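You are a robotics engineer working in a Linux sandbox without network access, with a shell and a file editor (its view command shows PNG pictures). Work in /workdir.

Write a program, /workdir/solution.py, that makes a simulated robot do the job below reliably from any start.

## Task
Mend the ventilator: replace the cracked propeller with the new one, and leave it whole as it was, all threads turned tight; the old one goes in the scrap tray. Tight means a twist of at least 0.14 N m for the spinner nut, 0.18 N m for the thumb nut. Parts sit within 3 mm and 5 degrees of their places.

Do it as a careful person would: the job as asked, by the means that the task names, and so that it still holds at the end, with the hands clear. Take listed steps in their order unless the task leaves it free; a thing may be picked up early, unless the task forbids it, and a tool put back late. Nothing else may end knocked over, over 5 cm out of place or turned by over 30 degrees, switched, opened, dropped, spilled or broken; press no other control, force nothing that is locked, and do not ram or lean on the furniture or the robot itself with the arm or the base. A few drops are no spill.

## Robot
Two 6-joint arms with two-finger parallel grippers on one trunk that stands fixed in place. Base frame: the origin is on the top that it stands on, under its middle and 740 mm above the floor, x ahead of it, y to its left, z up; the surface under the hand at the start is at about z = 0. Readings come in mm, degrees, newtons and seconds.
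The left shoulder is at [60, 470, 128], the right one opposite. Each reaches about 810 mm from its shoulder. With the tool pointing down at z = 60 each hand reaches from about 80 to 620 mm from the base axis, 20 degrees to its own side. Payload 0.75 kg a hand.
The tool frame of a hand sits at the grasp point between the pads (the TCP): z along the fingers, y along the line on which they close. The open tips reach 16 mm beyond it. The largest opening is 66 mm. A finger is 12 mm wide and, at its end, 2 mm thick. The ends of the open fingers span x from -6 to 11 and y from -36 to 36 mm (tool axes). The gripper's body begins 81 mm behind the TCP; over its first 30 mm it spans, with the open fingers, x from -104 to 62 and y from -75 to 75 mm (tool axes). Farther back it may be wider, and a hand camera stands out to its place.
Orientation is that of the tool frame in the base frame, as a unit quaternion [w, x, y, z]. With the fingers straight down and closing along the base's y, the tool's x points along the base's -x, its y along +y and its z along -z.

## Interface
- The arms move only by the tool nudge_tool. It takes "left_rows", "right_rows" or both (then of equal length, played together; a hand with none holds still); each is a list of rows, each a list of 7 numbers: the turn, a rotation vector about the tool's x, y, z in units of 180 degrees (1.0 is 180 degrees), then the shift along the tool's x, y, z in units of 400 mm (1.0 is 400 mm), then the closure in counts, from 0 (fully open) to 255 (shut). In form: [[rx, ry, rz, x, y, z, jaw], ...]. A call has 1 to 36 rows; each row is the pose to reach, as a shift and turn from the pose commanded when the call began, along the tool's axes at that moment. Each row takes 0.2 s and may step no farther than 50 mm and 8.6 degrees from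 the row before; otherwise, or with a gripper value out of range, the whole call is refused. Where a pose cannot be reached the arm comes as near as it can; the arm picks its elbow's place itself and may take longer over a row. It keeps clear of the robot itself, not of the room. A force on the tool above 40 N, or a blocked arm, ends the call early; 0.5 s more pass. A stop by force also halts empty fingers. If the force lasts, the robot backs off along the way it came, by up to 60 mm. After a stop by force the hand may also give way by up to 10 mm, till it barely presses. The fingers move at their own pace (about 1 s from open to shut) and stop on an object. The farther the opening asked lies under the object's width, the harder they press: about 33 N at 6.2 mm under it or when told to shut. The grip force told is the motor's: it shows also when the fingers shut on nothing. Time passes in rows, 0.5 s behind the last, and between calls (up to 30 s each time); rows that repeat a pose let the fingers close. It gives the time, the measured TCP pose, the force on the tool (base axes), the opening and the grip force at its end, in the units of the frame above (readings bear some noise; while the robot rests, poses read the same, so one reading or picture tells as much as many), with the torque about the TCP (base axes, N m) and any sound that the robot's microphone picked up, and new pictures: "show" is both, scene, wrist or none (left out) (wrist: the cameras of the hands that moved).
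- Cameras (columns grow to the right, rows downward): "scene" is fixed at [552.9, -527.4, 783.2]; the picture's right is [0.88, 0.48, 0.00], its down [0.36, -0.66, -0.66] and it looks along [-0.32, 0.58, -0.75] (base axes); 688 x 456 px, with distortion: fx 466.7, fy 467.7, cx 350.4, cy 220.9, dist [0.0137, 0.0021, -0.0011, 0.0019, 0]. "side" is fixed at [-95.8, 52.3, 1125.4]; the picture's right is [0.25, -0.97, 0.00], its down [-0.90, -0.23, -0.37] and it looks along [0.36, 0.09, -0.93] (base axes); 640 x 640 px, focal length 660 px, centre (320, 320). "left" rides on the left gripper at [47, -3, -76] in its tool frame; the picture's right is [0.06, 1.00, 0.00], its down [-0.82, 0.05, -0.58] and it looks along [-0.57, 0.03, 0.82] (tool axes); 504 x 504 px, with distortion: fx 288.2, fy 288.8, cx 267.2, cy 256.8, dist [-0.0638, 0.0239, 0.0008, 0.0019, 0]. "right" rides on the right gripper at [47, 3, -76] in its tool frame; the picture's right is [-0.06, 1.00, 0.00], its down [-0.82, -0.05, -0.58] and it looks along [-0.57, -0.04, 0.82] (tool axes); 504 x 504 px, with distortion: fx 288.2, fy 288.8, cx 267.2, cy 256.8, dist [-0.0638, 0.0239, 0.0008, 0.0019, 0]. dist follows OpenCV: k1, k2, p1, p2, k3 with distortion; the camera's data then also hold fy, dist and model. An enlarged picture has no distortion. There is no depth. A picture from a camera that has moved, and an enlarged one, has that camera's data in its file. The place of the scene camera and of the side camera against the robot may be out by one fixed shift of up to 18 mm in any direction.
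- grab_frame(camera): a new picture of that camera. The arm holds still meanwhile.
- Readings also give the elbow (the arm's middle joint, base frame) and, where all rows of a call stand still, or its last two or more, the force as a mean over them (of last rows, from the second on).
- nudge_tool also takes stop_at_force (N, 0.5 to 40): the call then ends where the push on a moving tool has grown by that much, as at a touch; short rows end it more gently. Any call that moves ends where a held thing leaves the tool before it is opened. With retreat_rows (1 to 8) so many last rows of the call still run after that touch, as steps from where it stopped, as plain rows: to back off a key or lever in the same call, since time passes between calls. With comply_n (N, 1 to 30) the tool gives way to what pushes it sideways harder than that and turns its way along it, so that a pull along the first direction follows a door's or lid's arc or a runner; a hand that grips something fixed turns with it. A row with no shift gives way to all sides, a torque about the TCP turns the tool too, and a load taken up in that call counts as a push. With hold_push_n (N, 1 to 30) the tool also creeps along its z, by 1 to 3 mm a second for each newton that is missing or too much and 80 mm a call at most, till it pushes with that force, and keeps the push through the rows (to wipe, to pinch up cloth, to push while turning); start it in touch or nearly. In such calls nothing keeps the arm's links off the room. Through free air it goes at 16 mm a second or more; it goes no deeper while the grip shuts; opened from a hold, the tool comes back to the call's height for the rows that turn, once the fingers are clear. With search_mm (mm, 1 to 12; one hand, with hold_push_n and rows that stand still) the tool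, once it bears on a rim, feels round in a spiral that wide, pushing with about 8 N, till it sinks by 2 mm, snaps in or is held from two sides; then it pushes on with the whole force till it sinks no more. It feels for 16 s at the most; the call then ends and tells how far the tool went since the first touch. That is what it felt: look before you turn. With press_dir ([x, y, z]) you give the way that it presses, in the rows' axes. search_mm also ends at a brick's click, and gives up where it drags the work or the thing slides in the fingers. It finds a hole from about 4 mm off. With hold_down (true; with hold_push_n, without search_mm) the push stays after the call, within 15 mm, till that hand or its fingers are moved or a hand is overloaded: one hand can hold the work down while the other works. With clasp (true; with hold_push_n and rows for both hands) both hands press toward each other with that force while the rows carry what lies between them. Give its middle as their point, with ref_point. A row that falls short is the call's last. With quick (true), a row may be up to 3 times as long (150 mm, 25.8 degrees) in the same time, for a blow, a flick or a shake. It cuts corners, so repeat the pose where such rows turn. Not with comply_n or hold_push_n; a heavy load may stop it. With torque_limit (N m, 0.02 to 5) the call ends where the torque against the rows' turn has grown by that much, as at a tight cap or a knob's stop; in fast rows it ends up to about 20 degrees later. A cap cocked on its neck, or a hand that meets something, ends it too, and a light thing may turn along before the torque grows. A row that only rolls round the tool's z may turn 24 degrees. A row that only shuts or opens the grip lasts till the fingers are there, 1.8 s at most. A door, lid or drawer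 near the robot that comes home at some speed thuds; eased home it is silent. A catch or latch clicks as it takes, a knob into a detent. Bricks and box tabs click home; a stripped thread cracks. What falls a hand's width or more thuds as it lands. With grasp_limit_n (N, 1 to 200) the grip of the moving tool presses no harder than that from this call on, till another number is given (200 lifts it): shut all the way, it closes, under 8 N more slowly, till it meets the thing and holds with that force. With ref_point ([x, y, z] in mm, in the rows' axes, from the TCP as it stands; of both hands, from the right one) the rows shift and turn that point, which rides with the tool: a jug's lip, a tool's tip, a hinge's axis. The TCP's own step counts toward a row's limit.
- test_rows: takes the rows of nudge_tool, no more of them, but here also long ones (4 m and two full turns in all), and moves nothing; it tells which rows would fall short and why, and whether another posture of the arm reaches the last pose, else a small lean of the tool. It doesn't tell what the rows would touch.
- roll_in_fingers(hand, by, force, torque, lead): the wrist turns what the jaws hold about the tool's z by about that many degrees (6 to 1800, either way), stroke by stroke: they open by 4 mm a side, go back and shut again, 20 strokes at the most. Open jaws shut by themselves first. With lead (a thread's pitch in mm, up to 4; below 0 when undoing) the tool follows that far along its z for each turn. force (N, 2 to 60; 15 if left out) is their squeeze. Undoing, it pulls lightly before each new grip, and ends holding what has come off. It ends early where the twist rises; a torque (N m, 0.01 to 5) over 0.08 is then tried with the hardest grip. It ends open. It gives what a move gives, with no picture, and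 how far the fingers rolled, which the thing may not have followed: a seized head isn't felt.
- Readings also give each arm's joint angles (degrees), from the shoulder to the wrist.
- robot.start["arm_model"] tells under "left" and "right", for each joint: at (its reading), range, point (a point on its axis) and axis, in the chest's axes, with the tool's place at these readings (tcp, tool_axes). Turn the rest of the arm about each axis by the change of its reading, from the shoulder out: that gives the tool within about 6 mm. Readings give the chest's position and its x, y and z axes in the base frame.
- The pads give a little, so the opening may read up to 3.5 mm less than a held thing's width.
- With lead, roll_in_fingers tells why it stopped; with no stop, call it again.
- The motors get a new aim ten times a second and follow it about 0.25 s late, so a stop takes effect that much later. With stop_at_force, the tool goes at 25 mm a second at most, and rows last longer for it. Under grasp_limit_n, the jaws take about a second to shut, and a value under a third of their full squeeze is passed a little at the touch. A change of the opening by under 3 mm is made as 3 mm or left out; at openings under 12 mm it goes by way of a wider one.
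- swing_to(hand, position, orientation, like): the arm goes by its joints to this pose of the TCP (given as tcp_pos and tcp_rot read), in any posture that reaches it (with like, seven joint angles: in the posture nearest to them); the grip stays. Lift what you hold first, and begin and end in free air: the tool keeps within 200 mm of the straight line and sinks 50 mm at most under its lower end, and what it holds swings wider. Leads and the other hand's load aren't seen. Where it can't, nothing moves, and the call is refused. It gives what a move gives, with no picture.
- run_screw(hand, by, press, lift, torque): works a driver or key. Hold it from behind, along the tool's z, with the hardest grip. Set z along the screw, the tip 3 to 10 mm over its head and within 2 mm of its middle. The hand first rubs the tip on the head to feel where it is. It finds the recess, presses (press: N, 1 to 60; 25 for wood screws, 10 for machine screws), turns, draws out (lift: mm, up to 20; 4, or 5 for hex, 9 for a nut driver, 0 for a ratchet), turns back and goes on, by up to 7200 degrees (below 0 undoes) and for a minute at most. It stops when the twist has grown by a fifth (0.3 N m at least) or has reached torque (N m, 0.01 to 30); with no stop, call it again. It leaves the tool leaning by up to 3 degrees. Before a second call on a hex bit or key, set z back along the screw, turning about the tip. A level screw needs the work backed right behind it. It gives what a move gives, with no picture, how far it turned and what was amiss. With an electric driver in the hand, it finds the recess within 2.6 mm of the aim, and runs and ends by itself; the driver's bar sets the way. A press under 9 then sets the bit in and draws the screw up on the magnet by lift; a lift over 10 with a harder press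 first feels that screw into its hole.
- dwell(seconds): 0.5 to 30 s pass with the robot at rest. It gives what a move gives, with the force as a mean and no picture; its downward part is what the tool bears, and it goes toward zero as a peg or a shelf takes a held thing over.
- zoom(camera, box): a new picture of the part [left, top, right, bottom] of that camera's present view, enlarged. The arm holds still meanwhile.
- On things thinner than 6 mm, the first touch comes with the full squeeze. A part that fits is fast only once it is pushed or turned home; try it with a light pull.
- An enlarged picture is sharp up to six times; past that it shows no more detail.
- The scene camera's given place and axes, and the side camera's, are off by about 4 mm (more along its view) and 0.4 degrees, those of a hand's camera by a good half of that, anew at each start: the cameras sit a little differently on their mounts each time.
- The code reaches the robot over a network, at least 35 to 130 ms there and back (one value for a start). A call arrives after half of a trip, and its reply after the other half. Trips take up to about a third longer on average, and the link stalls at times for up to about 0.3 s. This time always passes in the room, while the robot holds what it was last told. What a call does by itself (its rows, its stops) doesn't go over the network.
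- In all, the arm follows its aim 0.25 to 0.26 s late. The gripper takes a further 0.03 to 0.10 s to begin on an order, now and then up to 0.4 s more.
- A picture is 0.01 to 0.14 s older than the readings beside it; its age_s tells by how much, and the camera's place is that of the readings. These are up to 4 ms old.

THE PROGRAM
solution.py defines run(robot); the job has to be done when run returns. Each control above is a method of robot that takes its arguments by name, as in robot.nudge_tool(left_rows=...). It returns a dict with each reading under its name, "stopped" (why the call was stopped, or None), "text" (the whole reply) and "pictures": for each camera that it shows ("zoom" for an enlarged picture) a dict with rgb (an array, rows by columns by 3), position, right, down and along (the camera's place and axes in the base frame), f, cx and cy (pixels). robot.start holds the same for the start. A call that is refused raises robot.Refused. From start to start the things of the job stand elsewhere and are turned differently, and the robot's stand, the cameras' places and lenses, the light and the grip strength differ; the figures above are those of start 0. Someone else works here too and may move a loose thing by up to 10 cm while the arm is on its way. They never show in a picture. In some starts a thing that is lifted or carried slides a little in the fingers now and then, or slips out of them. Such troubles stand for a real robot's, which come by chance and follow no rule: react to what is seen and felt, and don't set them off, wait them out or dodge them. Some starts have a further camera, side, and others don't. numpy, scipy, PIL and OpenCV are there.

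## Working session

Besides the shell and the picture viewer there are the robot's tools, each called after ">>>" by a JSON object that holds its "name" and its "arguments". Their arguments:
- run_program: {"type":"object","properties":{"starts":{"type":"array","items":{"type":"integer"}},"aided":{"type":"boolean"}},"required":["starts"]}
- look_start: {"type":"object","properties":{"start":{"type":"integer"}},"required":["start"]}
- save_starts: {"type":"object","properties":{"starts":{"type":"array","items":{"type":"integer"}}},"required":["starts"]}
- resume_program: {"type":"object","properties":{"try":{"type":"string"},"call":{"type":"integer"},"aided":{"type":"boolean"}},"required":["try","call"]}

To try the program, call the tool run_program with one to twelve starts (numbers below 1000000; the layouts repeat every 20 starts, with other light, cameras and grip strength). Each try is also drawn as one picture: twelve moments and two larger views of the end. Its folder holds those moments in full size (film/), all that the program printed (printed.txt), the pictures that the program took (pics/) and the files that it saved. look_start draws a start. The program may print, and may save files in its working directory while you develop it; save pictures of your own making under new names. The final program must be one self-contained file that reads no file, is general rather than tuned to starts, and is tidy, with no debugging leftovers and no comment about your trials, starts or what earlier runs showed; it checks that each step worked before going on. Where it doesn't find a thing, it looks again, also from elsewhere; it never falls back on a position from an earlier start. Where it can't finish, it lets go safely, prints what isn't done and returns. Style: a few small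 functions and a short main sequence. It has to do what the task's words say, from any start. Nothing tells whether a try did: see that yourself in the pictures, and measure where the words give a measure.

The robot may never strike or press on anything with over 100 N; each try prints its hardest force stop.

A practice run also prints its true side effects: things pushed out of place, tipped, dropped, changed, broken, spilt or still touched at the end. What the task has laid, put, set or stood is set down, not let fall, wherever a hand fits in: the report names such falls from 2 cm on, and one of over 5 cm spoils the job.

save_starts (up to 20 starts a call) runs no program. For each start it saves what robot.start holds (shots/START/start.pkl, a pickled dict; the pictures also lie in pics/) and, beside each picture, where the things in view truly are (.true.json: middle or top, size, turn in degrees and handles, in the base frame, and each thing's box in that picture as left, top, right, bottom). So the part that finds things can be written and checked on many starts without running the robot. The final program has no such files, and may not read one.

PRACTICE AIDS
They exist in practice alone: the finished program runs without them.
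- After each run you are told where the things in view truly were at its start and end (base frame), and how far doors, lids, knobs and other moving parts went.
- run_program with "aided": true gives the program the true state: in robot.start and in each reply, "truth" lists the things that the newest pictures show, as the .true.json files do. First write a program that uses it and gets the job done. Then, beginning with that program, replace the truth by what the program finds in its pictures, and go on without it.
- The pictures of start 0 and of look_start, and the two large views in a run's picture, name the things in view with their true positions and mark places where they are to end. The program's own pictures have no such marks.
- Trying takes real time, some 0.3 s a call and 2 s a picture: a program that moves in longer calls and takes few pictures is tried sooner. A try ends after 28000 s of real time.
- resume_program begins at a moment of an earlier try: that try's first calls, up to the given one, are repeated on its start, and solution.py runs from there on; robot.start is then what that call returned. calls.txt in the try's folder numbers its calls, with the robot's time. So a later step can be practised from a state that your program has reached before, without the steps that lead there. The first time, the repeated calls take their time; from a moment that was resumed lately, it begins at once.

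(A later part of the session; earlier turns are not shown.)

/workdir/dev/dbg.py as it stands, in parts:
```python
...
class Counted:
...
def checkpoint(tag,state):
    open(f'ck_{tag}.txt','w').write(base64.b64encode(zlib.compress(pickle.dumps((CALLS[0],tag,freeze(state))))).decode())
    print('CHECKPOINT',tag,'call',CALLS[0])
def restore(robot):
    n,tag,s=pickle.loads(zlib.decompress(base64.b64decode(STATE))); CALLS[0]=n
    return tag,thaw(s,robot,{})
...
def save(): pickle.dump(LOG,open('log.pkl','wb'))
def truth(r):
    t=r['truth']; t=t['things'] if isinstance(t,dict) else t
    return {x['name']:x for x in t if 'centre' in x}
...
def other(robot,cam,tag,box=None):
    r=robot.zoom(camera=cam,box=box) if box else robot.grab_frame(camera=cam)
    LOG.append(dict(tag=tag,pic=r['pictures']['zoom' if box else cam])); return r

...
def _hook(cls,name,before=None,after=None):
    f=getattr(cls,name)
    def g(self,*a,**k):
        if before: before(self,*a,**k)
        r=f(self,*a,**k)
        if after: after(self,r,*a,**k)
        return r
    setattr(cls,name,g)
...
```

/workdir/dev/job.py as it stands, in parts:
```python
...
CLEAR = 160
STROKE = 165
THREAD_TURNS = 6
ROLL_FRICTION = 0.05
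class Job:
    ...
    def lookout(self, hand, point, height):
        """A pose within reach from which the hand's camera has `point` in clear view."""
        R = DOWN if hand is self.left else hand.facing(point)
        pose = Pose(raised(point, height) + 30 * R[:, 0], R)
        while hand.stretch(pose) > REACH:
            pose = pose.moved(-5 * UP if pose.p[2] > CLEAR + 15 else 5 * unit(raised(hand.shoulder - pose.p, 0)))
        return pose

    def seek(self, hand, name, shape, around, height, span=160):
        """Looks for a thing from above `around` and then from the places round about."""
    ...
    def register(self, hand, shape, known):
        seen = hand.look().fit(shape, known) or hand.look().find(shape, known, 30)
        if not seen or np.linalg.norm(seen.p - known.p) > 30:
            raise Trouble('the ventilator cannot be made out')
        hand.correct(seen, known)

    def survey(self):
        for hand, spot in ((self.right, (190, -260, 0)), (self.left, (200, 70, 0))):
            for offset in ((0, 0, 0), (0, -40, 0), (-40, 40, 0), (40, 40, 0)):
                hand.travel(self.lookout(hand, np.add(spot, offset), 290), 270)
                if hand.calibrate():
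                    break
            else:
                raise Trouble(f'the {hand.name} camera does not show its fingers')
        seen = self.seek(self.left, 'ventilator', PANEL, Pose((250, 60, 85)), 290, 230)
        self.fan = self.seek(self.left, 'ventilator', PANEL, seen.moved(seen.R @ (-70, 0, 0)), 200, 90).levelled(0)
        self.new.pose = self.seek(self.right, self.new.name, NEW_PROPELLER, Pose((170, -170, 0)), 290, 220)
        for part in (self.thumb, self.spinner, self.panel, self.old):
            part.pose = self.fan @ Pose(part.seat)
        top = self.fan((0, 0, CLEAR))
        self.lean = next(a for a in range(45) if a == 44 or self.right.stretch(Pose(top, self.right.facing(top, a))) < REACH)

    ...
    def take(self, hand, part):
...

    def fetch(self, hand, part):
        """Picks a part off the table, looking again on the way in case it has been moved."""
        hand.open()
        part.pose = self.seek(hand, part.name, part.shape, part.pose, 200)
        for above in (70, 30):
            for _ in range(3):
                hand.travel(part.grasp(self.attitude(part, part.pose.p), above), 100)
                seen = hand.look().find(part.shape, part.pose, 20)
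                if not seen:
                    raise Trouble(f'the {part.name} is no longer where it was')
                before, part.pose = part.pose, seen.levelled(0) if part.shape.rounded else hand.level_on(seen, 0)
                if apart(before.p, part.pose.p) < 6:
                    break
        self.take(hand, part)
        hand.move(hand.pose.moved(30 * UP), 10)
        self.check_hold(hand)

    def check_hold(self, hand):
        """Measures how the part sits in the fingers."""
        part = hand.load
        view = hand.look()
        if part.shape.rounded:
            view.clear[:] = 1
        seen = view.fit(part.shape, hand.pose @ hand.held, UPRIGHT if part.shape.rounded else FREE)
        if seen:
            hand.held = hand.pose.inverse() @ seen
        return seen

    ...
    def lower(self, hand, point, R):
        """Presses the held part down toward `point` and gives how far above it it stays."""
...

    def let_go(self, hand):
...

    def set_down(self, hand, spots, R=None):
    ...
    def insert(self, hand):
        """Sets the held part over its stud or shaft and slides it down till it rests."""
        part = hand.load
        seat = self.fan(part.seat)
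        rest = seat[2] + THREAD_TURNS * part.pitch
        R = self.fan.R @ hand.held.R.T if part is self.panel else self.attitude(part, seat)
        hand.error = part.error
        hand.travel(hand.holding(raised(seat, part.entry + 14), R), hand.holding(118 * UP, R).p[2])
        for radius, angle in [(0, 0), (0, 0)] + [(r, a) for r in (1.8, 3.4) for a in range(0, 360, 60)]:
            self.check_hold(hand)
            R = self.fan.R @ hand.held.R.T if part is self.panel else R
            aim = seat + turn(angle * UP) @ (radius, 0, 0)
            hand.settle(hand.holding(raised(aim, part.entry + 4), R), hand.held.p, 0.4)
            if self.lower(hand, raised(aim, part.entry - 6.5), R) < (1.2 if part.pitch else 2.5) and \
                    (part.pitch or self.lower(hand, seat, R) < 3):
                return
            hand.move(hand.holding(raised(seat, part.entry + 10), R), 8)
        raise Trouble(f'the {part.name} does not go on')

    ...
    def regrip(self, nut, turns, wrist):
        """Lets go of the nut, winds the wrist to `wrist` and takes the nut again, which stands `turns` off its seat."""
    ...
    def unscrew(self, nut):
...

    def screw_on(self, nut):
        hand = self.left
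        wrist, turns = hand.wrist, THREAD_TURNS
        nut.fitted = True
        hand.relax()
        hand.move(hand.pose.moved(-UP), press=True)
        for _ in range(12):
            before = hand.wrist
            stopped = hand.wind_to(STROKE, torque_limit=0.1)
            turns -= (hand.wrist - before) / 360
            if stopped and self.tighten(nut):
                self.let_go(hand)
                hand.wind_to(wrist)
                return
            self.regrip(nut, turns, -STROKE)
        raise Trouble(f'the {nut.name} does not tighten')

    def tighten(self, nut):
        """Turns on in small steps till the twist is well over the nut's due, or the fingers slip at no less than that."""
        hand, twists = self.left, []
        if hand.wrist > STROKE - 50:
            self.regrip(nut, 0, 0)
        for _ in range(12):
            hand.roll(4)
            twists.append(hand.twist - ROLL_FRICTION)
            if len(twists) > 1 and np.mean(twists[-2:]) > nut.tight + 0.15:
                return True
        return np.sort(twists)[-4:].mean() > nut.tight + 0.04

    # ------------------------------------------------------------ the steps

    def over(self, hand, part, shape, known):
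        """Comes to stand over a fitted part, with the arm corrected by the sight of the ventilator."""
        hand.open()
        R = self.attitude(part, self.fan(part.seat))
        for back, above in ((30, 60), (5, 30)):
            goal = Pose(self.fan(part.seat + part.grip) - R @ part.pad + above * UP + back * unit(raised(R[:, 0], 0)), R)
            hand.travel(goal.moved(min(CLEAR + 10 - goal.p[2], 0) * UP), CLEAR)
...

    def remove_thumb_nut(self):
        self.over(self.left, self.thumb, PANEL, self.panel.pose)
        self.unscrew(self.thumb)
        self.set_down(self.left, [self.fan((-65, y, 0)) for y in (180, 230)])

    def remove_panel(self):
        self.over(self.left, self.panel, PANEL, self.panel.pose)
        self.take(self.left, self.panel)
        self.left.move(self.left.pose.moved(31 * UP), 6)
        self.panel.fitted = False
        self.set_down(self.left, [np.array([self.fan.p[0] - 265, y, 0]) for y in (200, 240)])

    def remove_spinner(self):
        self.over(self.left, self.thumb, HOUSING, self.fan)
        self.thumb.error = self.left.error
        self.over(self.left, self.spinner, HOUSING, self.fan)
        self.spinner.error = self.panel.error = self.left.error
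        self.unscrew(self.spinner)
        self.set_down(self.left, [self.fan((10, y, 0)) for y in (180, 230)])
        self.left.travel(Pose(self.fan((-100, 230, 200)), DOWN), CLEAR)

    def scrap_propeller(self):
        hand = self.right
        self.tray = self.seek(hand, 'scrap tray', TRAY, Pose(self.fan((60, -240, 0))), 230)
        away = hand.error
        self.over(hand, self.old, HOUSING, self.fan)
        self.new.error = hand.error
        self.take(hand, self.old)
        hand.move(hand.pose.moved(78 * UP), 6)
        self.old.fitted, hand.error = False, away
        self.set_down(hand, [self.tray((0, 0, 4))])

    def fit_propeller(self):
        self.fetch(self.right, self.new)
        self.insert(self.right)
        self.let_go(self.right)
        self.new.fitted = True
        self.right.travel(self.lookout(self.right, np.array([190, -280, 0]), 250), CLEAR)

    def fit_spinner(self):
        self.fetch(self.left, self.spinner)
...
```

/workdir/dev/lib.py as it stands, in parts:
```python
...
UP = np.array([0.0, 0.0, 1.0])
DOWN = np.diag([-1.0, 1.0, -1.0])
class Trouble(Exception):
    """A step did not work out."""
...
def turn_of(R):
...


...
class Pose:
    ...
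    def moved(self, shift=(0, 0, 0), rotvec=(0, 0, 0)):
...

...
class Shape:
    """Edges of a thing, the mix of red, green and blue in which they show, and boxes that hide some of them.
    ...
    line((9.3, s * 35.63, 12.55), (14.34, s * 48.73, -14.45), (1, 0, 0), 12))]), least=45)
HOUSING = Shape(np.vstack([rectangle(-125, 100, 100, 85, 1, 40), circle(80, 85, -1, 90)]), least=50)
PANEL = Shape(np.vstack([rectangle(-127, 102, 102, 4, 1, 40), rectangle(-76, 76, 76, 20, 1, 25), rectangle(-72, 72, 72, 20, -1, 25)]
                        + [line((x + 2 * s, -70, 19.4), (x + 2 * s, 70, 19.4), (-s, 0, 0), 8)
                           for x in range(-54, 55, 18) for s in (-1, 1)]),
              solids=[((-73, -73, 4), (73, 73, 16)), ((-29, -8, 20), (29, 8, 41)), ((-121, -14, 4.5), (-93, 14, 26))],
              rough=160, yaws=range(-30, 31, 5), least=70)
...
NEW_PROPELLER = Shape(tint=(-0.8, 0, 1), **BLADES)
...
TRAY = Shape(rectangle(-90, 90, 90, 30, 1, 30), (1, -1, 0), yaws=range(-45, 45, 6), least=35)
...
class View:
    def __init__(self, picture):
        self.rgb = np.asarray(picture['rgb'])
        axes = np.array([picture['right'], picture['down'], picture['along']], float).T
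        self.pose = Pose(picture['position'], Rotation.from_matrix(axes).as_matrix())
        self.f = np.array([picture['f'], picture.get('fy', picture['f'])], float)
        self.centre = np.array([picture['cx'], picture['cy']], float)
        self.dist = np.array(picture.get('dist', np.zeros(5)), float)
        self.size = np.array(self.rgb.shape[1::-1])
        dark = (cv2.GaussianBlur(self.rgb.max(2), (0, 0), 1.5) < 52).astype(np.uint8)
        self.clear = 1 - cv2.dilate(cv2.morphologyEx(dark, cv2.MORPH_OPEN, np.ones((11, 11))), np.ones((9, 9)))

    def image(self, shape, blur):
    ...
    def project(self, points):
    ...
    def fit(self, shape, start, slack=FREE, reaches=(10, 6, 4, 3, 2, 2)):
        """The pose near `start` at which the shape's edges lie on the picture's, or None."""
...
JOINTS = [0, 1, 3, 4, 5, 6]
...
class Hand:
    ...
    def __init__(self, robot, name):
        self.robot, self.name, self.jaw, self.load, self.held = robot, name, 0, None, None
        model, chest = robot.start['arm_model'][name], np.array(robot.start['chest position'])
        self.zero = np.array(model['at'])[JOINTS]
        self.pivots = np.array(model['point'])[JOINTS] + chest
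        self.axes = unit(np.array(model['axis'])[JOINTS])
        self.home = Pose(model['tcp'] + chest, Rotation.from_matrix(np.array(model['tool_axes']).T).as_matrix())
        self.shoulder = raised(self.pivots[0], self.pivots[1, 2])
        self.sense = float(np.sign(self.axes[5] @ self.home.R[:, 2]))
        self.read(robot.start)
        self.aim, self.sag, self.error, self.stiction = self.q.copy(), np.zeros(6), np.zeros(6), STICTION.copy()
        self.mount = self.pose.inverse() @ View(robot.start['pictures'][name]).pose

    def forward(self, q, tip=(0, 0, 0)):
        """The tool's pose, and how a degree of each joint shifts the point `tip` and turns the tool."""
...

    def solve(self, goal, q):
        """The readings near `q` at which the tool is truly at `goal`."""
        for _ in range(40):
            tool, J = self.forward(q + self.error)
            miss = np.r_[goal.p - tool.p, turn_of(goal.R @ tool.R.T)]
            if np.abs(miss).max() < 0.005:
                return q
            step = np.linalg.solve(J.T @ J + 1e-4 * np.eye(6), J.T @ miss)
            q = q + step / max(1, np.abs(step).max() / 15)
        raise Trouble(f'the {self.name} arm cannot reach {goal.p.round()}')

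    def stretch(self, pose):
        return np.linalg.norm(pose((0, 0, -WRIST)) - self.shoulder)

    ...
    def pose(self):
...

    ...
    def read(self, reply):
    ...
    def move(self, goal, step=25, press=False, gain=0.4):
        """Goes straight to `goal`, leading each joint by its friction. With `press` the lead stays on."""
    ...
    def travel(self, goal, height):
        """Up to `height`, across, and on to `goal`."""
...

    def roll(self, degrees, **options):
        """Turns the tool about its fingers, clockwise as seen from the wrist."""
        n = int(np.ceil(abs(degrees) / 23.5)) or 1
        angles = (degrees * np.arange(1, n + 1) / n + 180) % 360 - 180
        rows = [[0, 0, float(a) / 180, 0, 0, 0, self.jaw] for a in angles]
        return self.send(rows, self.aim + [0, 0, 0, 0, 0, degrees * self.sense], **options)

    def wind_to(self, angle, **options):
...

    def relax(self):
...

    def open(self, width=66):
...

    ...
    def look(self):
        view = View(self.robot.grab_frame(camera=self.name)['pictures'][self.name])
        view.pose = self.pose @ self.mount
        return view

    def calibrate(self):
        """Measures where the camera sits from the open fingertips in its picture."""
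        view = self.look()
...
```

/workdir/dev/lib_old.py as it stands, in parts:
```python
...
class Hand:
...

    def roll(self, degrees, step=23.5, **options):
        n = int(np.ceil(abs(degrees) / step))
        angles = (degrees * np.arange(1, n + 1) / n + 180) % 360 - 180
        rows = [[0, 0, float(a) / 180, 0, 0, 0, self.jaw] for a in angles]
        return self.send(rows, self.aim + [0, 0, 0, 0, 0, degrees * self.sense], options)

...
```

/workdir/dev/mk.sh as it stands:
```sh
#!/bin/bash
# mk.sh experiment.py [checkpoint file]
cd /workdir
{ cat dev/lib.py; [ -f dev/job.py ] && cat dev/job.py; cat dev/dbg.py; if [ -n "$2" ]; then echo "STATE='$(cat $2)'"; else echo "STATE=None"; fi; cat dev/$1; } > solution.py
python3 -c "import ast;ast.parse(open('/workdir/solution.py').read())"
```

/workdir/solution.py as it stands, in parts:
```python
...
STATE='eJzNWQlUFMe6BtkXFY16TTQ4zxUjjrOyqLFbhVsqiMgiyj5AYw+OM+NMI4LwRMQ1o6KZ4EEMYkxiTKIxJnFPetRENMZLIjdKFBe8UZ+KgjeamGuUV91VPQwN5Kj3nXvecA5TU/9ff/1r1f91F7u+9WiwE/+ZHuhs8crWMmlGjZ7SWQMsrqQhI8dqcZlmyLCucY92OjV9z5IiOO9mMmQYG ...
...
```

```bash
cd /workdir && python3 - <<'E'
s=open('dev/lib.py').read()
# finger mask
s=s.replace("""        dark = (cv2.GaussianBlur(self.rgb.max(2), (0, 0), 1.5) < 52).astype(np.uint8)
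        self.clear = 1 - cv2.dilate(cv2.morphologyEx(dark, cv2.MORPH_OPEN, np.ones((11, 11))), np.ones((9, 9)))
""","""        self.clear = np.ones(self.rgb.shape[:2], np.uint8)

    def blank(self, outline):
        corners = [np.int32(self.project(outline).round())]
        cv2.polylines(cv2.fillPoly(self.clear, corners, 0), corners, True, 0, 6)
""")
s=s.replace("""HOUSING = Shape(""","""FINGER_OUTLINE = np.array([(-0.3, 0, 15.6), (7.7, 0, 15.6), (14.3, 15.7, -14.5), (17.5, 24, -31.5), (26.5, 36, -44.5),
                           (24, 70, -44.5), (-25, 70, -62), (-13, 4, -62), (-11.7, 2.7, -14.5)])
HOUSING = Shape(""",1)
s=s.replace("""        view.pose = self.pose @ self.mount
        return view
""","""        view.pose = self.pose @ self.mount
        for side in (-1, 1):
            view.blank(self.pose((FINGER_OUTLINE + (0, self.width / 2, 0)) * (1, side, 1)))
        return view
""")
a=s.index('    def solve('); b=s.index('    def stretch(')
s=s[:a]+'''    def solve(self, goal, q):
        """The readings near `q` at which the tool is truly at `goal`. A light pull keeps a straight wrist from flipping."""
        pull = np.diag([1e-4, 1e-4, 1e-4, 0.01, 1e-4, 1e-4])
        for _ in range(40):
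            tool, J = self.forward(q + self.error)
            miss = np.r_[goal.p - tool.p, turn_of(goal.R @ tool.R.T)]
            step = np.linalg.solve(J.T @ J + pull, J.T @ miss - pull[3] * (q + self.error))
            q = q + step / max(1, np.abs(step).max() / 15)
            if np.abs(step).max() < 0.002 and np.abs(miss).max() < 3 and (self.range[:, 0] < q).all() and (q < self.range[:, 1]).all():
                return q
        raise Trouble(f'the {self.name} arm cannot reach {goal.p.round()}')

'''+s[b:]
s=s.replace("""        self.zero = np.array(model['at'])[JOINTS]
""","""        self.zero, self.range = np.array(model['at'])[JOINTS], np.array(model['range'])[JOINTS]
""")
s=s.replace("""    def roll(self, degrees, **options):
        \"\"\"Turns the tool about its fingers, clockwise as seen from the wrist.\"\"\"
        n = int(np.ceil(abs(degrees) / 23.5)) or 1""","""    def roll(self, degrees, step=23.5, **options):
        \"\"\"Turns the tool about its fingers, clockwise as seen from the wrist.\"\"\"
        n = int(np.ceil(abs(degrees) / step)) or 1""")
open('dev/lib.py','w').write(s)

s=open('dev/job.py').read()
s=s.replace("""        view = hand.look()
        if part.shape.rounded:
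            view.clear[:] = 1
        seen = view.fit(""","""        seen = hand.look().fit(""")
s=s.replace("""        self.new.pose = self.seek(self.right, self.new.name, NEW_PROPELLER, Pose((170, -170, 0)), 290, 220)
""","""        self.new.pose = Pose((170, -170, 0))
""")
s=s.replace("(self.right, (190, -260, 0))","(self.right, (190, -290, 0))")
a=s.index('    def screw_on('); b=s.index('    # ------------------------------------------------------------ the steps')
s=s[:a]+'''    def screw_on(self, nut):
        hand = self.left
        wrist, turns, idle = hand.wrist, THREAD_TURNS, [ROLL_FRICTION]
        hand.relax()
        hand.move(hand.pose.moved(-UP), press=True)
        for _ in range(12):
            before = hand.wrist
            stopped = hand.wind_to(STROKE, step=23.5 if turns > 1.2 else 9.6, torque_limit=0.1)
            turns -= (hand.wrist - before) / 360
            if not stopped:
                idle.append(hand.twist)
            elif self.tighten(nut, np.median(idle)):
                self.let_go(hand)
                hand.wind_to(wrist)
                return
            self.regrip(nut, turns, -STROKE)
        raise Trouble(f'the {nut.name} does not tighten')

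    def tighten(self, nut, idle):
        """Turns on in small steps till the twist is well over the nut's due, or the fingers slip at no less than that."""
        hand, twists = self.left, []
        if hand.wrist > STROKE - 40:
            self.regrip(nut, 0, 0)
        for _ in range(12):
            hand.roll(3)
            twists.append(hand.twist - idle)
            if len(twists) > 1 and np.mean(twists[-2:]) > 1.6 * nut.tight:
                return True
        return np.sort(twists)[-4:].mean() > 1.2 * nut.tight

'''+s[b:]
a=s.index('    def remove_thumb_nut(')
s=s[:a]+'''    def remove_thumb_nut(self):
        if self.thumb.fitted:
            self.over(self.left, self.thumb, PANEL, self.panel.pose)
            self.unscrew(self.thumb)
        self.fetch(self.left, self.thumb)
        self.set_down(self.left, [self.fan((-65, y, 0)) for y in (180, 230)])

    def remove_panel(self):
        if self.panel.fitted:
            self.over(self.left, self.panel, PANEL, self.panel.pose)
            self.take(self.left, self.panel)
            self.panel.fitted = False
            self.left.move(self.left.pose.moved(31 * UP), 6)
        self.fetch(self.left, self.panel)
        self.set_down(self.left, [np.array([self.fan.p[0] - 265, y, 0]) for y in (200, 240)])

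    def remove_spinner(self):
        if self.spinner.fitted:
            self.over(self.left, self.thumb, HOUSING, self.fan)
            self.thumb.error = self.left.error
            self.over(self.left, self.spinner, HOUSING, self.fan)
            self.spinner.error = self.panel.error = self.left.error
            self.unscrew(self.spinner)
        self.fetch(self.left, self.spinner)
        self.set_down(self.left, [self.fan((10, y, 0)) for y in (180, 230)])
        self.left.travel(Pose(self.fan((-100, 230, 200)), DOWN), CLEAR)

    def scrap_propeller(self):
        hand = self.right
        if self.old.fitted:
            self.tray = self.seek(hand, 'scrap tray', TRAY, Pose(self.fan((60, -240, 0))), 230)
            away = hand.error
            self.over(hand, self.old, HOUSING, self.fan)
            self.new.error = hand.error
            self.take(hand, self.old)
            self.old.fitted = False
            hand.move(hand.pose.moved(78 * UP), 6)
            hand.error = away
        self.fetch(hand, self.old)
        self.set_down(hand, [self.tray((0, 0, 4))])

    def fit_propeller(self):
        self.fetch(self.right, self.new)
        self.insert(self.right)
        self.let_go(self.right)
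        self.right.travel(self.lookout(self.right, np.array([190, -290, 0]), 250), CLEAR)

    def fit_spinner(self):
        self.fetch(self.left, self.spinner)
        self.insert(self.left)
        self.screw_on(self.spinner)

    def fit_panel(self):
        self.fetch(self.left, self.panel)
        self.insert(self.left)
        self.let_go(self.left)

    def fit_thumb_nut(self):
        self.fetch(self.left, self.thumb)
        self.insert(self.left)
        self.screw_on(self.thumb)
        self.left.travel(Pose(self.fan((-150, 200, 220)), DOWN), CLEAR)


STEPS = ['survey', 'remove_thumb_nut', 'remove_panel', 'remove_spinner', 'scrap_propeller',
         'fit_propeller', 'fit_spinner', 'fit_panel', 'fit_thumb_nut']
'''
s=s.replace("""        hand.open()
        part.pose = self.seek(""","""        if hand.load is part:
            return
        hand.open()
        part.pose = self.seek(""")
s=s.replace("""(part.pitch or self.lower(hand, seat, R) < 3):
                return""","""(part.pitch or self.lower(hand, seat, R) < 3):
                part.fitted = True
                return""")
s=s.replace("        rest = seat[2] + THREAD_TURNS * part.pitch\n","")
open('dev/job.py','w').write(s)
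E
cat > dev/e13.py <<'E'
def run(robot):
    robot=Counted(robot)
    try:
        first,job=restore(robot) if STATE else (STEPS[0],Job(robot))
        for s in STEPS[STEPS.index(first):]:
            TAG[0]=s; checkpoint(s,job)
            for k in range(2):
                try: getattr(job,s)(); break
                except (Trouble,robot.Refused) as e:
                    print('TROUBLE',e); checkpoint('trouble',job); r=other(robot,'scene','trouble')
                    if 'truth' in r: print({k:(t['centre'],t['tilt']) for k,t in truth(r).items()})
            else: print('GAVE UP'); return
        print('DONE')
    finally: save()
E
cat >> dev/dbg.py <<'E'
_hook(Job,'tighten',after=lambda j,r,nut,idle:print('  TIGHTEN',nut.name,r,'idle',idle))
E
dev/mk.sh e13.py
```

```text
(no output)
```

>>> {"name": "run_program", "arguments": {"starts": [1,4,8,13], "aided": true}}

```text
start 1: the program ran to its end; ended at 281 s after 166 calls; force stops 0; side effects: none; picture: runs/023_start1/film.png
truly, at the start (base frame, mm): propeller middle [175.0, -70.0, 16.0], turned 162.0 degrees; louvre panel middle [407.0, 100.0, 105.0], turned -90.0 degrees; spinner nut middle [420.0, 100.0, 83.0], turned -90.0 degrees; thumb nut middle [313.0, 100.0, 100.0], turned -90.0 degrees; cracked propeller middle [421.0, 100.0, 54.0], turned -90.0 degrees; scrap tray top [520.0, -150.0, 4.0], turned -90.0 degrees; scrap tray middle [520.0, -150.0, 15.0], turned -90.0 degrees
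truly, at the end (base frame, mm): propeller middle [175.0, -70.0, 16.0], turned 162.0 degrees; louvre panel middle [144.0, 200.0, 20.0], turned -90.0 degrees; spinner nut middle [431.0, 279.0, 13.0], turned -75.0 degrees; thumb nut middle [357.0, 279.0, 10.0], turned -69.0 degrees; cracked propeller middle [421.0, 100.0, 54.0], turned -90.0 degrees; scrap tray top [520.0, -150.0, 4.0], turned -90.0 degrees; scrap tray middle [520.0, -150.0, 15.0], turned -90.0 degrees; fan leaflet middle [638.0, 474.0, 133.0], turned -100.0 degrees

  l move t=257.5 c149 to [327.03 333.09 200.  ] miss [-0.92  1.72  3.16] rot [-0.25 -0.59  0.32] F [-0.7  0.2 -1.9] w 44.8 
CHECKPOINT scrap_propeller call 149
  r move t=261.8 c150 to [ 462.76 -155.59  200.  ] miss [-0.93  2.89 -4.58] rot [-0.15  0.85  0.1 ] F [-2.1 -2.3 -1.7] w 65.9 
   find #15 TRAY [ 536.27 -146.71    1.15] rot [-1.73 -4.8  -0.42] moved [49.87 -9.59  1.15] hits 96 0.92 truth [520.0, -150.0] foot 0.0 tilt 0 yaw -90.0
  r error [ 0.   -0.77  0.74  4.4   2.76 -0.05] thing [ 500.54 -135.79    0.  ]
  r move t=266.7 c153 to [408.44  74.38 160.  ] miss [-1.2  -0.08  0.66] rot [-0.25 -0.19  0.19] F [0.3 2.6 1. ] w 65.9 
  r move t=268.3 c154 to [408.44  74.38 136.34] miss [-0.95 -0.71 -2.11] rot [-0.36  0.06 -0.11] F [-4.5 -6.9 -0.9] w 65.9 
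   fit #16 HOUSING NONE
   find #17 HOUSING [395.25 108.94  -1.74] rot [-0.01  0.01  0.14] moved [-31.48   5.98  -1.74] hits 84 0.83
TROUBLE the ventilator cannot be made out
CHECKPOINT trouble call 156
{'propeller': ([175.0, -70.0, 16.0], 0), 'louvre panel': ([144.0, 200.0, 20.0], 0), 'spinner nut': ([431.0, 279.0, 13.0], 0), 'thumb nut': ([357.0, 279.0, 10.0], 0), 'cracked propeller': ([421.0, 100.0, 54.0], 0), 'scrap tray': ([520.0, -150.0, 15.0], 0), 'fan leaflet': ([638.0, 474.0, 133.0], 0)}
  r move t=270.6 c158 to [407.5   73.67 160.  ] miss [ -0.6    0.24 -11.94] rot [-0.88  0.45  0.23] F [-1.8 -4.  -3.1] w 65.9 
  r move t=273.9 c159 to [ 462.76 -155.59  200.  ] miss [0.19 0.02 1.54] rot [0.45 0.08 0.12] F [-5.3 -3.3 -3.1] w 65.9 
   find #19 TRAY [ 501.26 -135.37    0.3 ] rot [ 0.17 -0.02  0.59] moved [14.86  1.76  0.3 ] hits 99 0.95 truth [520.0, -150.0] foot 0.0 tilt 0 yaw -90.0
  r error [ 0.   -0.77  0.78  4.28  2.84 -0.05] thing [ 501.17 -136.52   -0.  ]
  r move t=278.8 c162 to [408.44  74.38 160.  ] miss [0.02 0.07 0.34] rot [-0.22 -0.21 -0.01] F [1.7 2.2 1.2] w 65.9 
  r move t=280.3 c163 to [408.44  74.38 136.34] miss [-1.19  0.24  1.41] rot [ 0.14 -0.09  0.16] F [1.5 1.2 1.2] w 65.9 
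   fit #20 HOUSING NONE
   find #21 HOUSING [395.38 107.45  -2.2 ] rot [-0.13 -0.11  0.34] moved [-31.34   4.49  -2.2 ] hits 89 0.84
TROUBLE the ventilator cannot be made out
CHECKPOINT trouble call 165
{'propeller': ([175.0, -70.0, 16.0], 0), 'louvre panel': ([144.0, 200.0, 20.0], 0), 'spinner nut': ([431.0, 279.0, 13.0], 0), 'thumb nut': ([357.0, 279.0, 10.0], 0), 'cracked propeller': ([421.0, 100.0, 54.0], 0), 'scrap tray': ([520.0, -150.0, 15.0], 0), 'fan leaflet': ([638.0, 474.0, 133.0], 0)}
GAVE UP

start 4: the program ran to its end; ended at 151 s after 90 calls; force stops 0; side effects: kf louvre is still touched; picture: runs/023_start4/film.png
truly, at the start (base frame, mm): propeller middle [121.0, -186.0, 16.0], turned -105.0 degrees; louvre panel middle [207.0, 50.0, 105.0], turned -90.0 degrees; spinner nut middle [220.0, 50.0, 83.0], turned -90.0 degrees; thumb nut middle [113.0, 50.0, 100.0], turned -90.0 degrees; cracked propeller middle [221.0, 50.0, 54.0], turned -90.0 degrees; scrap tray top [320.0, -200.0, 4.0], turned -90.0 degrees; scrap tray middle [320.0, -200.0, 15.0], turned -90.0 degrees; fan leaflet middle [456.0, 418.0, 133.0], turned -106.0 degrees
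truly, at the end (base frame, mm): propeller middle [121.0, -186.0, 16.0], turned -105.0 degrees; louvre panel middle [-62.0, 228.0, 20.0], turned -90.0 degrees; spinner nut middle [220.0, 50.0, 83.0], turned -90.0 degrees; thumb nut middle [137.0, 233.0, 10.0], turned -34.0 degrees; cracked propeller middle [221.0, 50.0, 54.0], turned -90.0 degrees; scrap tray top [320.0, -200.0, 4.0], turned -90.0 degrees; scrap tray middle [320.0, -200.0, 15.0], turned -90.0 degrees
moved [ 1.3  -7.5  -0.46] hits 297 0.93 truth [208.0, 50.0] foot 85.0 tilt 0 yaw -90.0
  l error [-0.05 -1.1   1.92  3.08 -0.25  0.02] thing [210.43  54.19  85.  ]
  l move t=124.7 c73 to [198.48  53.14 153.  ] miss [ 0.3   0.02 -0.34] rot [0.25 0.21 0.15] F [0.3 0.9 1.2] w 66.0 
   fit #9 PANEL [209.64  51.4   85.18] rot [0.13 0.   5.09] moved [-0.79 -2.79  0.18] hits 237 0.88 truth [208.0, 50.0] foot 85.0 tilt 0 yaw -90.0
  l error [-0.28 -1.68  2.82  3.12 -0.69 -0.31] thing [210.43  54.19  85.  ]
  l move t=128.2 c76 to [203.46  53.58 123.  ] miss [ 1.13 -1.65 -0.56] rot [ 0.04  0.07 -0.14] F [ 0.4  0.7 -0.9] w 28.0 
  l trim c77 miss [-0.07  0.06 -0.35]
  l close louvre panel w 13.5 g 32.4 held [-7.22 -0.42 37.72]
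  l move t=133.1 c79 to [203.39  53.64 153.75] miss [-0.23 -0.65 -8.87] rot [ 0.9   0.3  -0.08] F [ 2.6 -6.6 -0.7] w 13.5 
TROUBLE the left arm was stopped: stopped in row 14 (left hand): the held thing left the tool; the commanded pose is now the measured one
CHECKPOINT trouble call 80
{'propeller': ([121.0, -186.0, 16.0], 0), 'louvre panel': ([-53.0, 193.0, 122.0], 2), 'spinner nut': ([220.0, 50.0, 83.0], 0), 'thumb nut': ([137.0, 233.0, 10.0], 0), 'cracked propeller': ([221.0, 50.0, 54.0], 0), 'scrap tray': ([320.0, -200.0, 15.0], 0)}
  l move t=139.7 c82 to [-61.61 199.42  62.75] miss [-0.72  1.04  0.8 ] rot [0.04 0.25 0.11] F [ 1.4  2.6 -2.6] w 13.5 
   fit #11 PANEL NONE truth [-61.0, 192.0] foot 4.0 tilt 3 yaw -90.0
  l move t=142.2 c84 to [-61.61 199.42  33.75] miss [-2.85 -4.72 14.07] rot [-1.88  0.97  0.  ] F [ 0.3  8.  33. ] w 13.5 PRESS
  l move t=144.6 c85 to [-64.46 194.71 153.75] miss [ 0.48 -1.25  1.  ] rot [-0.01 -0.03 -0.16] F [-0.8 -3.3 -0.2] w 13.5 
  l move t=146.4 c86 to [-61.61 239.42 153.75] miss [ 0.3  -1.34  1.41] rot [-0.11  0.11  0.17] F [-0.6 -2.   0.3] w 13.5 
  l move t=148.6 c87 to [-61.61 239.42  62.75] miss [-1.53  0.81  0.08] rot [ 0.13  0.01 -0.12] F [-2.4 -3.2 -2.2] w 13.5 
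   fit #12 PANEL NONE truth [-61.0, 232.0] foot 12.0 tilt 2 yaw -90.0
  l move t=151.1 c89 to [-61.61 239.42  33.75] miss [-2.33 -1.81 10.49] rot [-1.33  0.7  -0.22] F [ 1.4  8.  37.9] w 13.5 PRESS
TROUBLE there is no room to set the louvre panel down
CHECKPOINT trouble call 89
{'propeller': ([121.0, -186.0, 16.0], 0), 'louvre panel': ([-62.0, 228.0, 20.0], 0), 'spinner nut': ([220.0, 50.0, 83.0], 0), 'thumb nut': ([137.0, 233.0, 10.0], 0), 'cracked propeller': ([221.0, 50.0, 54.0], 0), 'scrap tray': ([320.0, -200.0, 15.0], 0)}
GAVE UP

start 8: the program ran to its end; ended at 143 s after 88 calls; force stops 2, the hardest at 46 N; side effects: kf louvre is still touched; picture: runs/023_start8/film.png
truly, at the start (base frame, mm): propeller middle [207.0, -90.0, 16.0], turned 56.0 degrees; louvre panel middle [407.0, 50.0, 105.0], turned -90.0 degrees; spinner nut middle [420.0, 50.0, 83.0], turned -90.0 degrees; thumb nut middle [313.0, 50.0, 100.0], turned -90.0 degrees; cracked propeller middle [421.0, 50.0, 54.0], turned -90.0 degrees; scrap tray top [520.0, -200.0, 4.0], turned -90.0 degrees; scrap tray middle [520.0, -200.0, 15.0], turned -90.0 degrees
truly, at the end (base frame, mm): propeller middle [207.0, -90.0, 16.0], turned 56.0 degrees; louvre panel middle [142.0, 221.0, 20.0], turned -90.0 degrees; spinner nut middle [420.0, 50.0, 83.0], turned -90.0 degrees; thumb nut middle [371.0, 224.0, 10.0], turned -65.0 degrees; cracked propeller middle [421.0, 50.0, 54.0], turned -90.0 degrees; scrap tray top [520.0, -200.0, 4.0], turned -90.0 degrees
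] hits 284 0.87 truth [407.0, 50.0] foot 85.0 tilt 0 yaw -90.0
  l error [ 0.33  2.15 -3.44 -4.91 -0.03  0.38] thing [436.36  53.73  85.  ]
  l move t=120.8 c72 to [424.39  54.43 153.  ] miss [-0.35 -0.26 -0.25] rot [ 0.18  0.08 -0.07] F [-7.5  7.4 -4. ] w 65.7 
   fit #9 PANEL [435.79  56.63  84.5 ] rot [-0.03 -0.11 -3.46] moved [-0.57  2.9  -0.5 ] hits 241 0.85 truth [407.0, 50.0] foot 85.0 tilt 0 yaw -90.0
  l error [ 0.46  3.78 -6.63 -4.85  1.55  0.58] thing [436.35  53.74  84.99]
  l move t=124.3 c75 to [429.38  54.14 123.  ] miss [-1.77 -1.81 -1.29] rot [ 0.16  0.02 -0.13] F [-4.8  5.8 -3.9] w 28.6 
  l move t=125.9 c76 to [429.38  54.14 123.  ] miss [ 1.05 -0.08 -0.81] rot [-0.04 -0.01  0.03] F [ 2.8 -3.5  0.8] w 28.6 
  l trim c77 miss [-0.18  0.51 -0.54]
  l close louvre panel w 13.3 g 33.1 held [-8.32  1.12 38.18]
  l move t=130.8 c79 to [428.17  53.14 154.21] miss [ 0.37 -0.01 -5.08] rot [0.41 0.34 0.29] F [ 8.2 -7.3  4. ] w 13.3 
  l move t=134.8 c80 to [163.17 199.39 154.21] miss [-0.49  4.02  1.92] rot [-0.64 -0.8  -0.12] F [-0.3  1.1 -3.5] w 13.3 
  l move t=136.9 c81 to [163.17 199.39  63.21] miss [ 1.22 -1.2   3.4 ] rot [-0.72 -0.49 -0.23] F [ 1.  -2.3  0. ] w 13.3 
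   fit #10 PANEL [173.34 197.14  29.92] rot [-1.01 -0.09 -3.48] moved [ 0.42 -1.14  1.45] hits 103 0.92 truth [142.0, 220.0] foot 15.0 tilt 1 yaw -90.0
TROUBLE the left arm was stopped: stopped in row 10 (left hand): the force on the tool passed its limit at 46 N (the readings are from after the stop); the commanded pose is now the measured one
CHECKPOINT trouble call 83
{'propeller': ([207.0, -90.0, 16.0], 0), 'louvre panel': ([143.0, 219.0, 20.0], 0), 'spinner nut': ([420.0, 50.0, 83.0], 0), 'thumb nut': ([371.0, 224.0, 10.0], 0), 'cracked propeller': ([421.0, 50.0, 54.0], 0)}
  l move t=141.0 c85 to [162.46 200.37  61.72] miss [-2.42  1.24 -2.33] rot [0.33 0.37 0.01] F [-0.6 -0.8 -2.7] w 13.3 
   fit #12 PANEL [168.42 201.89  23.36] rot [ 1.29  0.89 -3.4 ] moved [-0.29  0.44  0.75] hits 101 0.93 truth [138.0, 225.0] foot 7.0 tilt 2 yaw -90.0
TROUBLE the left arm was stopped: stopped in row 8 (left hand): the force on the tool passed its limit at 46 N (the readings are from after the stop); the commanded pose is now the measured one
CHECKPOINT trouble call 87
{'propeller': ([207.0, -90.0, 16.0], 0), 'louvre panel': ([142.0, 221.0, 20.0], 0), 'spinner nut': ([420.0, 50.0, 83.0], 0), 'thumb nut': ([371.0, 224.0, 10.0], 0), 'cracked propeller': ([421.0, 50.0, 54.0], 0)}
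GAVE UP

start 13: the program ran to its end; ended at 698 s after 407 calls; force stops 0; side effects: none; picture: runs/023_start13/film.png
truly, at the start (base frame, mm): propeller middle [156.0, -215.0, 16.0], turned 114.0 degrees; louvre panel middle [307.0, 0.0, 105.0], turned -90.0 degrees; spinner nut middle [320.0, 0.0, 83.0], turned -90.0 degrees; thumb nut middle [213.0, 0.0, 100.0], turned -90.0 degrees; cracked propeller middle [321.0, 0.0, 54.0], turned -90.0 degrees; scrap tray top [420.0, -250.0, 4.0], turned -90.0 degrees; fan leaflet middle [562.0, 349.0, 133.0], turned -93.0 degrees; scrap tray middle [420.0, -250.0, 15.0], turned -90.0 degrees
truly, at the end (base frame, mm): propeller middle [319.0, 0.0, 54.0], turned 106.0 degrees; louvre panel middle [307.0, 1.0, 105.0], turned -90.0 degrees; spinner nut middle [320.0, 0.0, 83.0], turned -73.0 degrees; thumb nut middle [213.0, 0.0, 100.0], turned -110.0 degrees; cracked propeller middle [419.0, -251.0, 20.0], turned -116.0 degrees; scrap tray top [420.0, -250.0, 4.0], turned -90.0 degrees; scrap tray middle [420.0, -250.0, 15.0], turned -90.0 degrees; fan leaflet middle [562.0, 349.0, 133.0], turned -93.0 degrees
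0.22]
  l close thumb nut w 25.4 g 33.0 held [-0.29 -0.29 21.26]
  l roll 329 t=630.0 q6 -162.3 a-q -2.70 Mz 0.01 p [200.97  -5.01 114.49] F [-1.7  3.8 -0.8] w 25.2 
  l move t=637.0 c374 to [201.19  -4.78 113.61] miss [ 0.87 -0.97  0.31] rot [-0.16  0.15 -0.09] F [ 0.   1.5 -1.2] w 36.1 
  l trim c376 miss [ 0.57 -0.86  0.41]
  l trim c376 miss [ 0.57 -0.86  0.41]
  l close thumb nut w 25.4 g 32.8 held [-1.1  -0.39 21.53]
  l roll 329 t=644.2 q6 -162.2 a-q -2.80 Mz 0.01 p [201.25  -5.64 113.74] F [ 1.3 -5.   0.1] w 25.2 
  l trim c381 miss [0.55 0.61 1.72]
  l close thumb nut w 25.6 g 32.6 held [-0.15 -0.29 22.83]
  l roll 330 t=654.7 q6 -162.3 a-q -2.70 Mz 0.04 p [201.16  -5.1  114.04] F [ 0.4 -4.2  0.5] w 25.2 
  l move t=661.8 c387 to [201.19  -4.78 111.79] miss [ 0.15  0.93 -0.25] rot [ 0.29 -0.04  0.  ] F [ 0.3  0.3 -1.6] w 35.3 
  l trim c387 miss [ 0.15  0.93 -0.25]
  l trim c387 miss [ 0.15  0.93 -0.25]
  l close thumb nut w 25.6 g 33.4 held [ 0.8  -0.21 20.83]
  l roll 329 t=674.0 q6 -162.6 a-q -2.40 Mz 0.06 p [200.27  -3.59 111.  ] F [ 0.6 -5.8  0.6] w 25.2 
  l trim c393 miss [ 0.27 -0.02  0.82]
  l close thumb nut w 25.4 g 32.9 held [ 0.27 -0.31 21.83]
   >> stopped in row 3 (left hand): the torque grew by the amount asked; the commanded pose is now the measured one
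  l roll 329 t=682.8 q6 154.5 a-q 0.00 Mz -0.14 p [200.86  -4.54 111.83] F [ 0.   1.5 -0.6] w 25.2 stopped in row 3 (left hand): the torque grew by the amount asked; the commanded pose is now the measured one
  l roll 3 t=683.6 q6 153.1 a-q -1.60 Mz 0.2 p [200.85  -4.55 111.85] F [ 0.8 -2.4  0.2] w 25.2 
  l roll 3 t=684.5 q6 150.5 a-q -2.00 Mz 0.2 p [200.97  -4.55 111.85] F [ 0.6 -2.5  1. ] w 25.2 
  l roll 3 t=685.3 q6 147.2 a-q -1.70 Mz 0.24 p [200.96  -4.47 111.87] F [-1.4  2.1  1.2] w 25.2 
  l roll 3 t=686.1 q6 144.9 a-q -2.40 Mz 0.3 p [201.04  -4.44 111.88] F [-0.9  5.1  0.6] w 25.2 
  l roll 3 t=686.9 q6 141.7 a-q -2.20 Mz 0.34 p [201.05  -4.35 111.88] F [-2.   4.6  0.1] w 25.2 
  l roll 3 t=687.9 q6 139.1 a-q -2.60 Mz 0.39 p [201.14  -4.26 111.88] F [0.  2.  0.1] w 25.2 
  TIGHTEN thumb nut True idle 0.05
  l move t=691.8 c404 to [201.37  -2.51 145.1 ] miss [-0.02  2.51  1.58] rot [-0.    0.31 -0.79] F [ 1.4 -4.4  1.8] w 40.1 
  l move t=694.6 c406 to [201.94  -0.79 160.  ] miss [1.18 1.66 0.35] rot [-0.19  0.07 -0.27] F [-0.4  0.2 -1.4] w 40.1 
  l move t=698.0 c407 to [168.85 197.22 220.  ] miss [-3.82  1.33 -0.18] rot [-0.57 -0.01 -0.41] F [ 0.  -2.6  0.3] w 40.1 
DONE
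```

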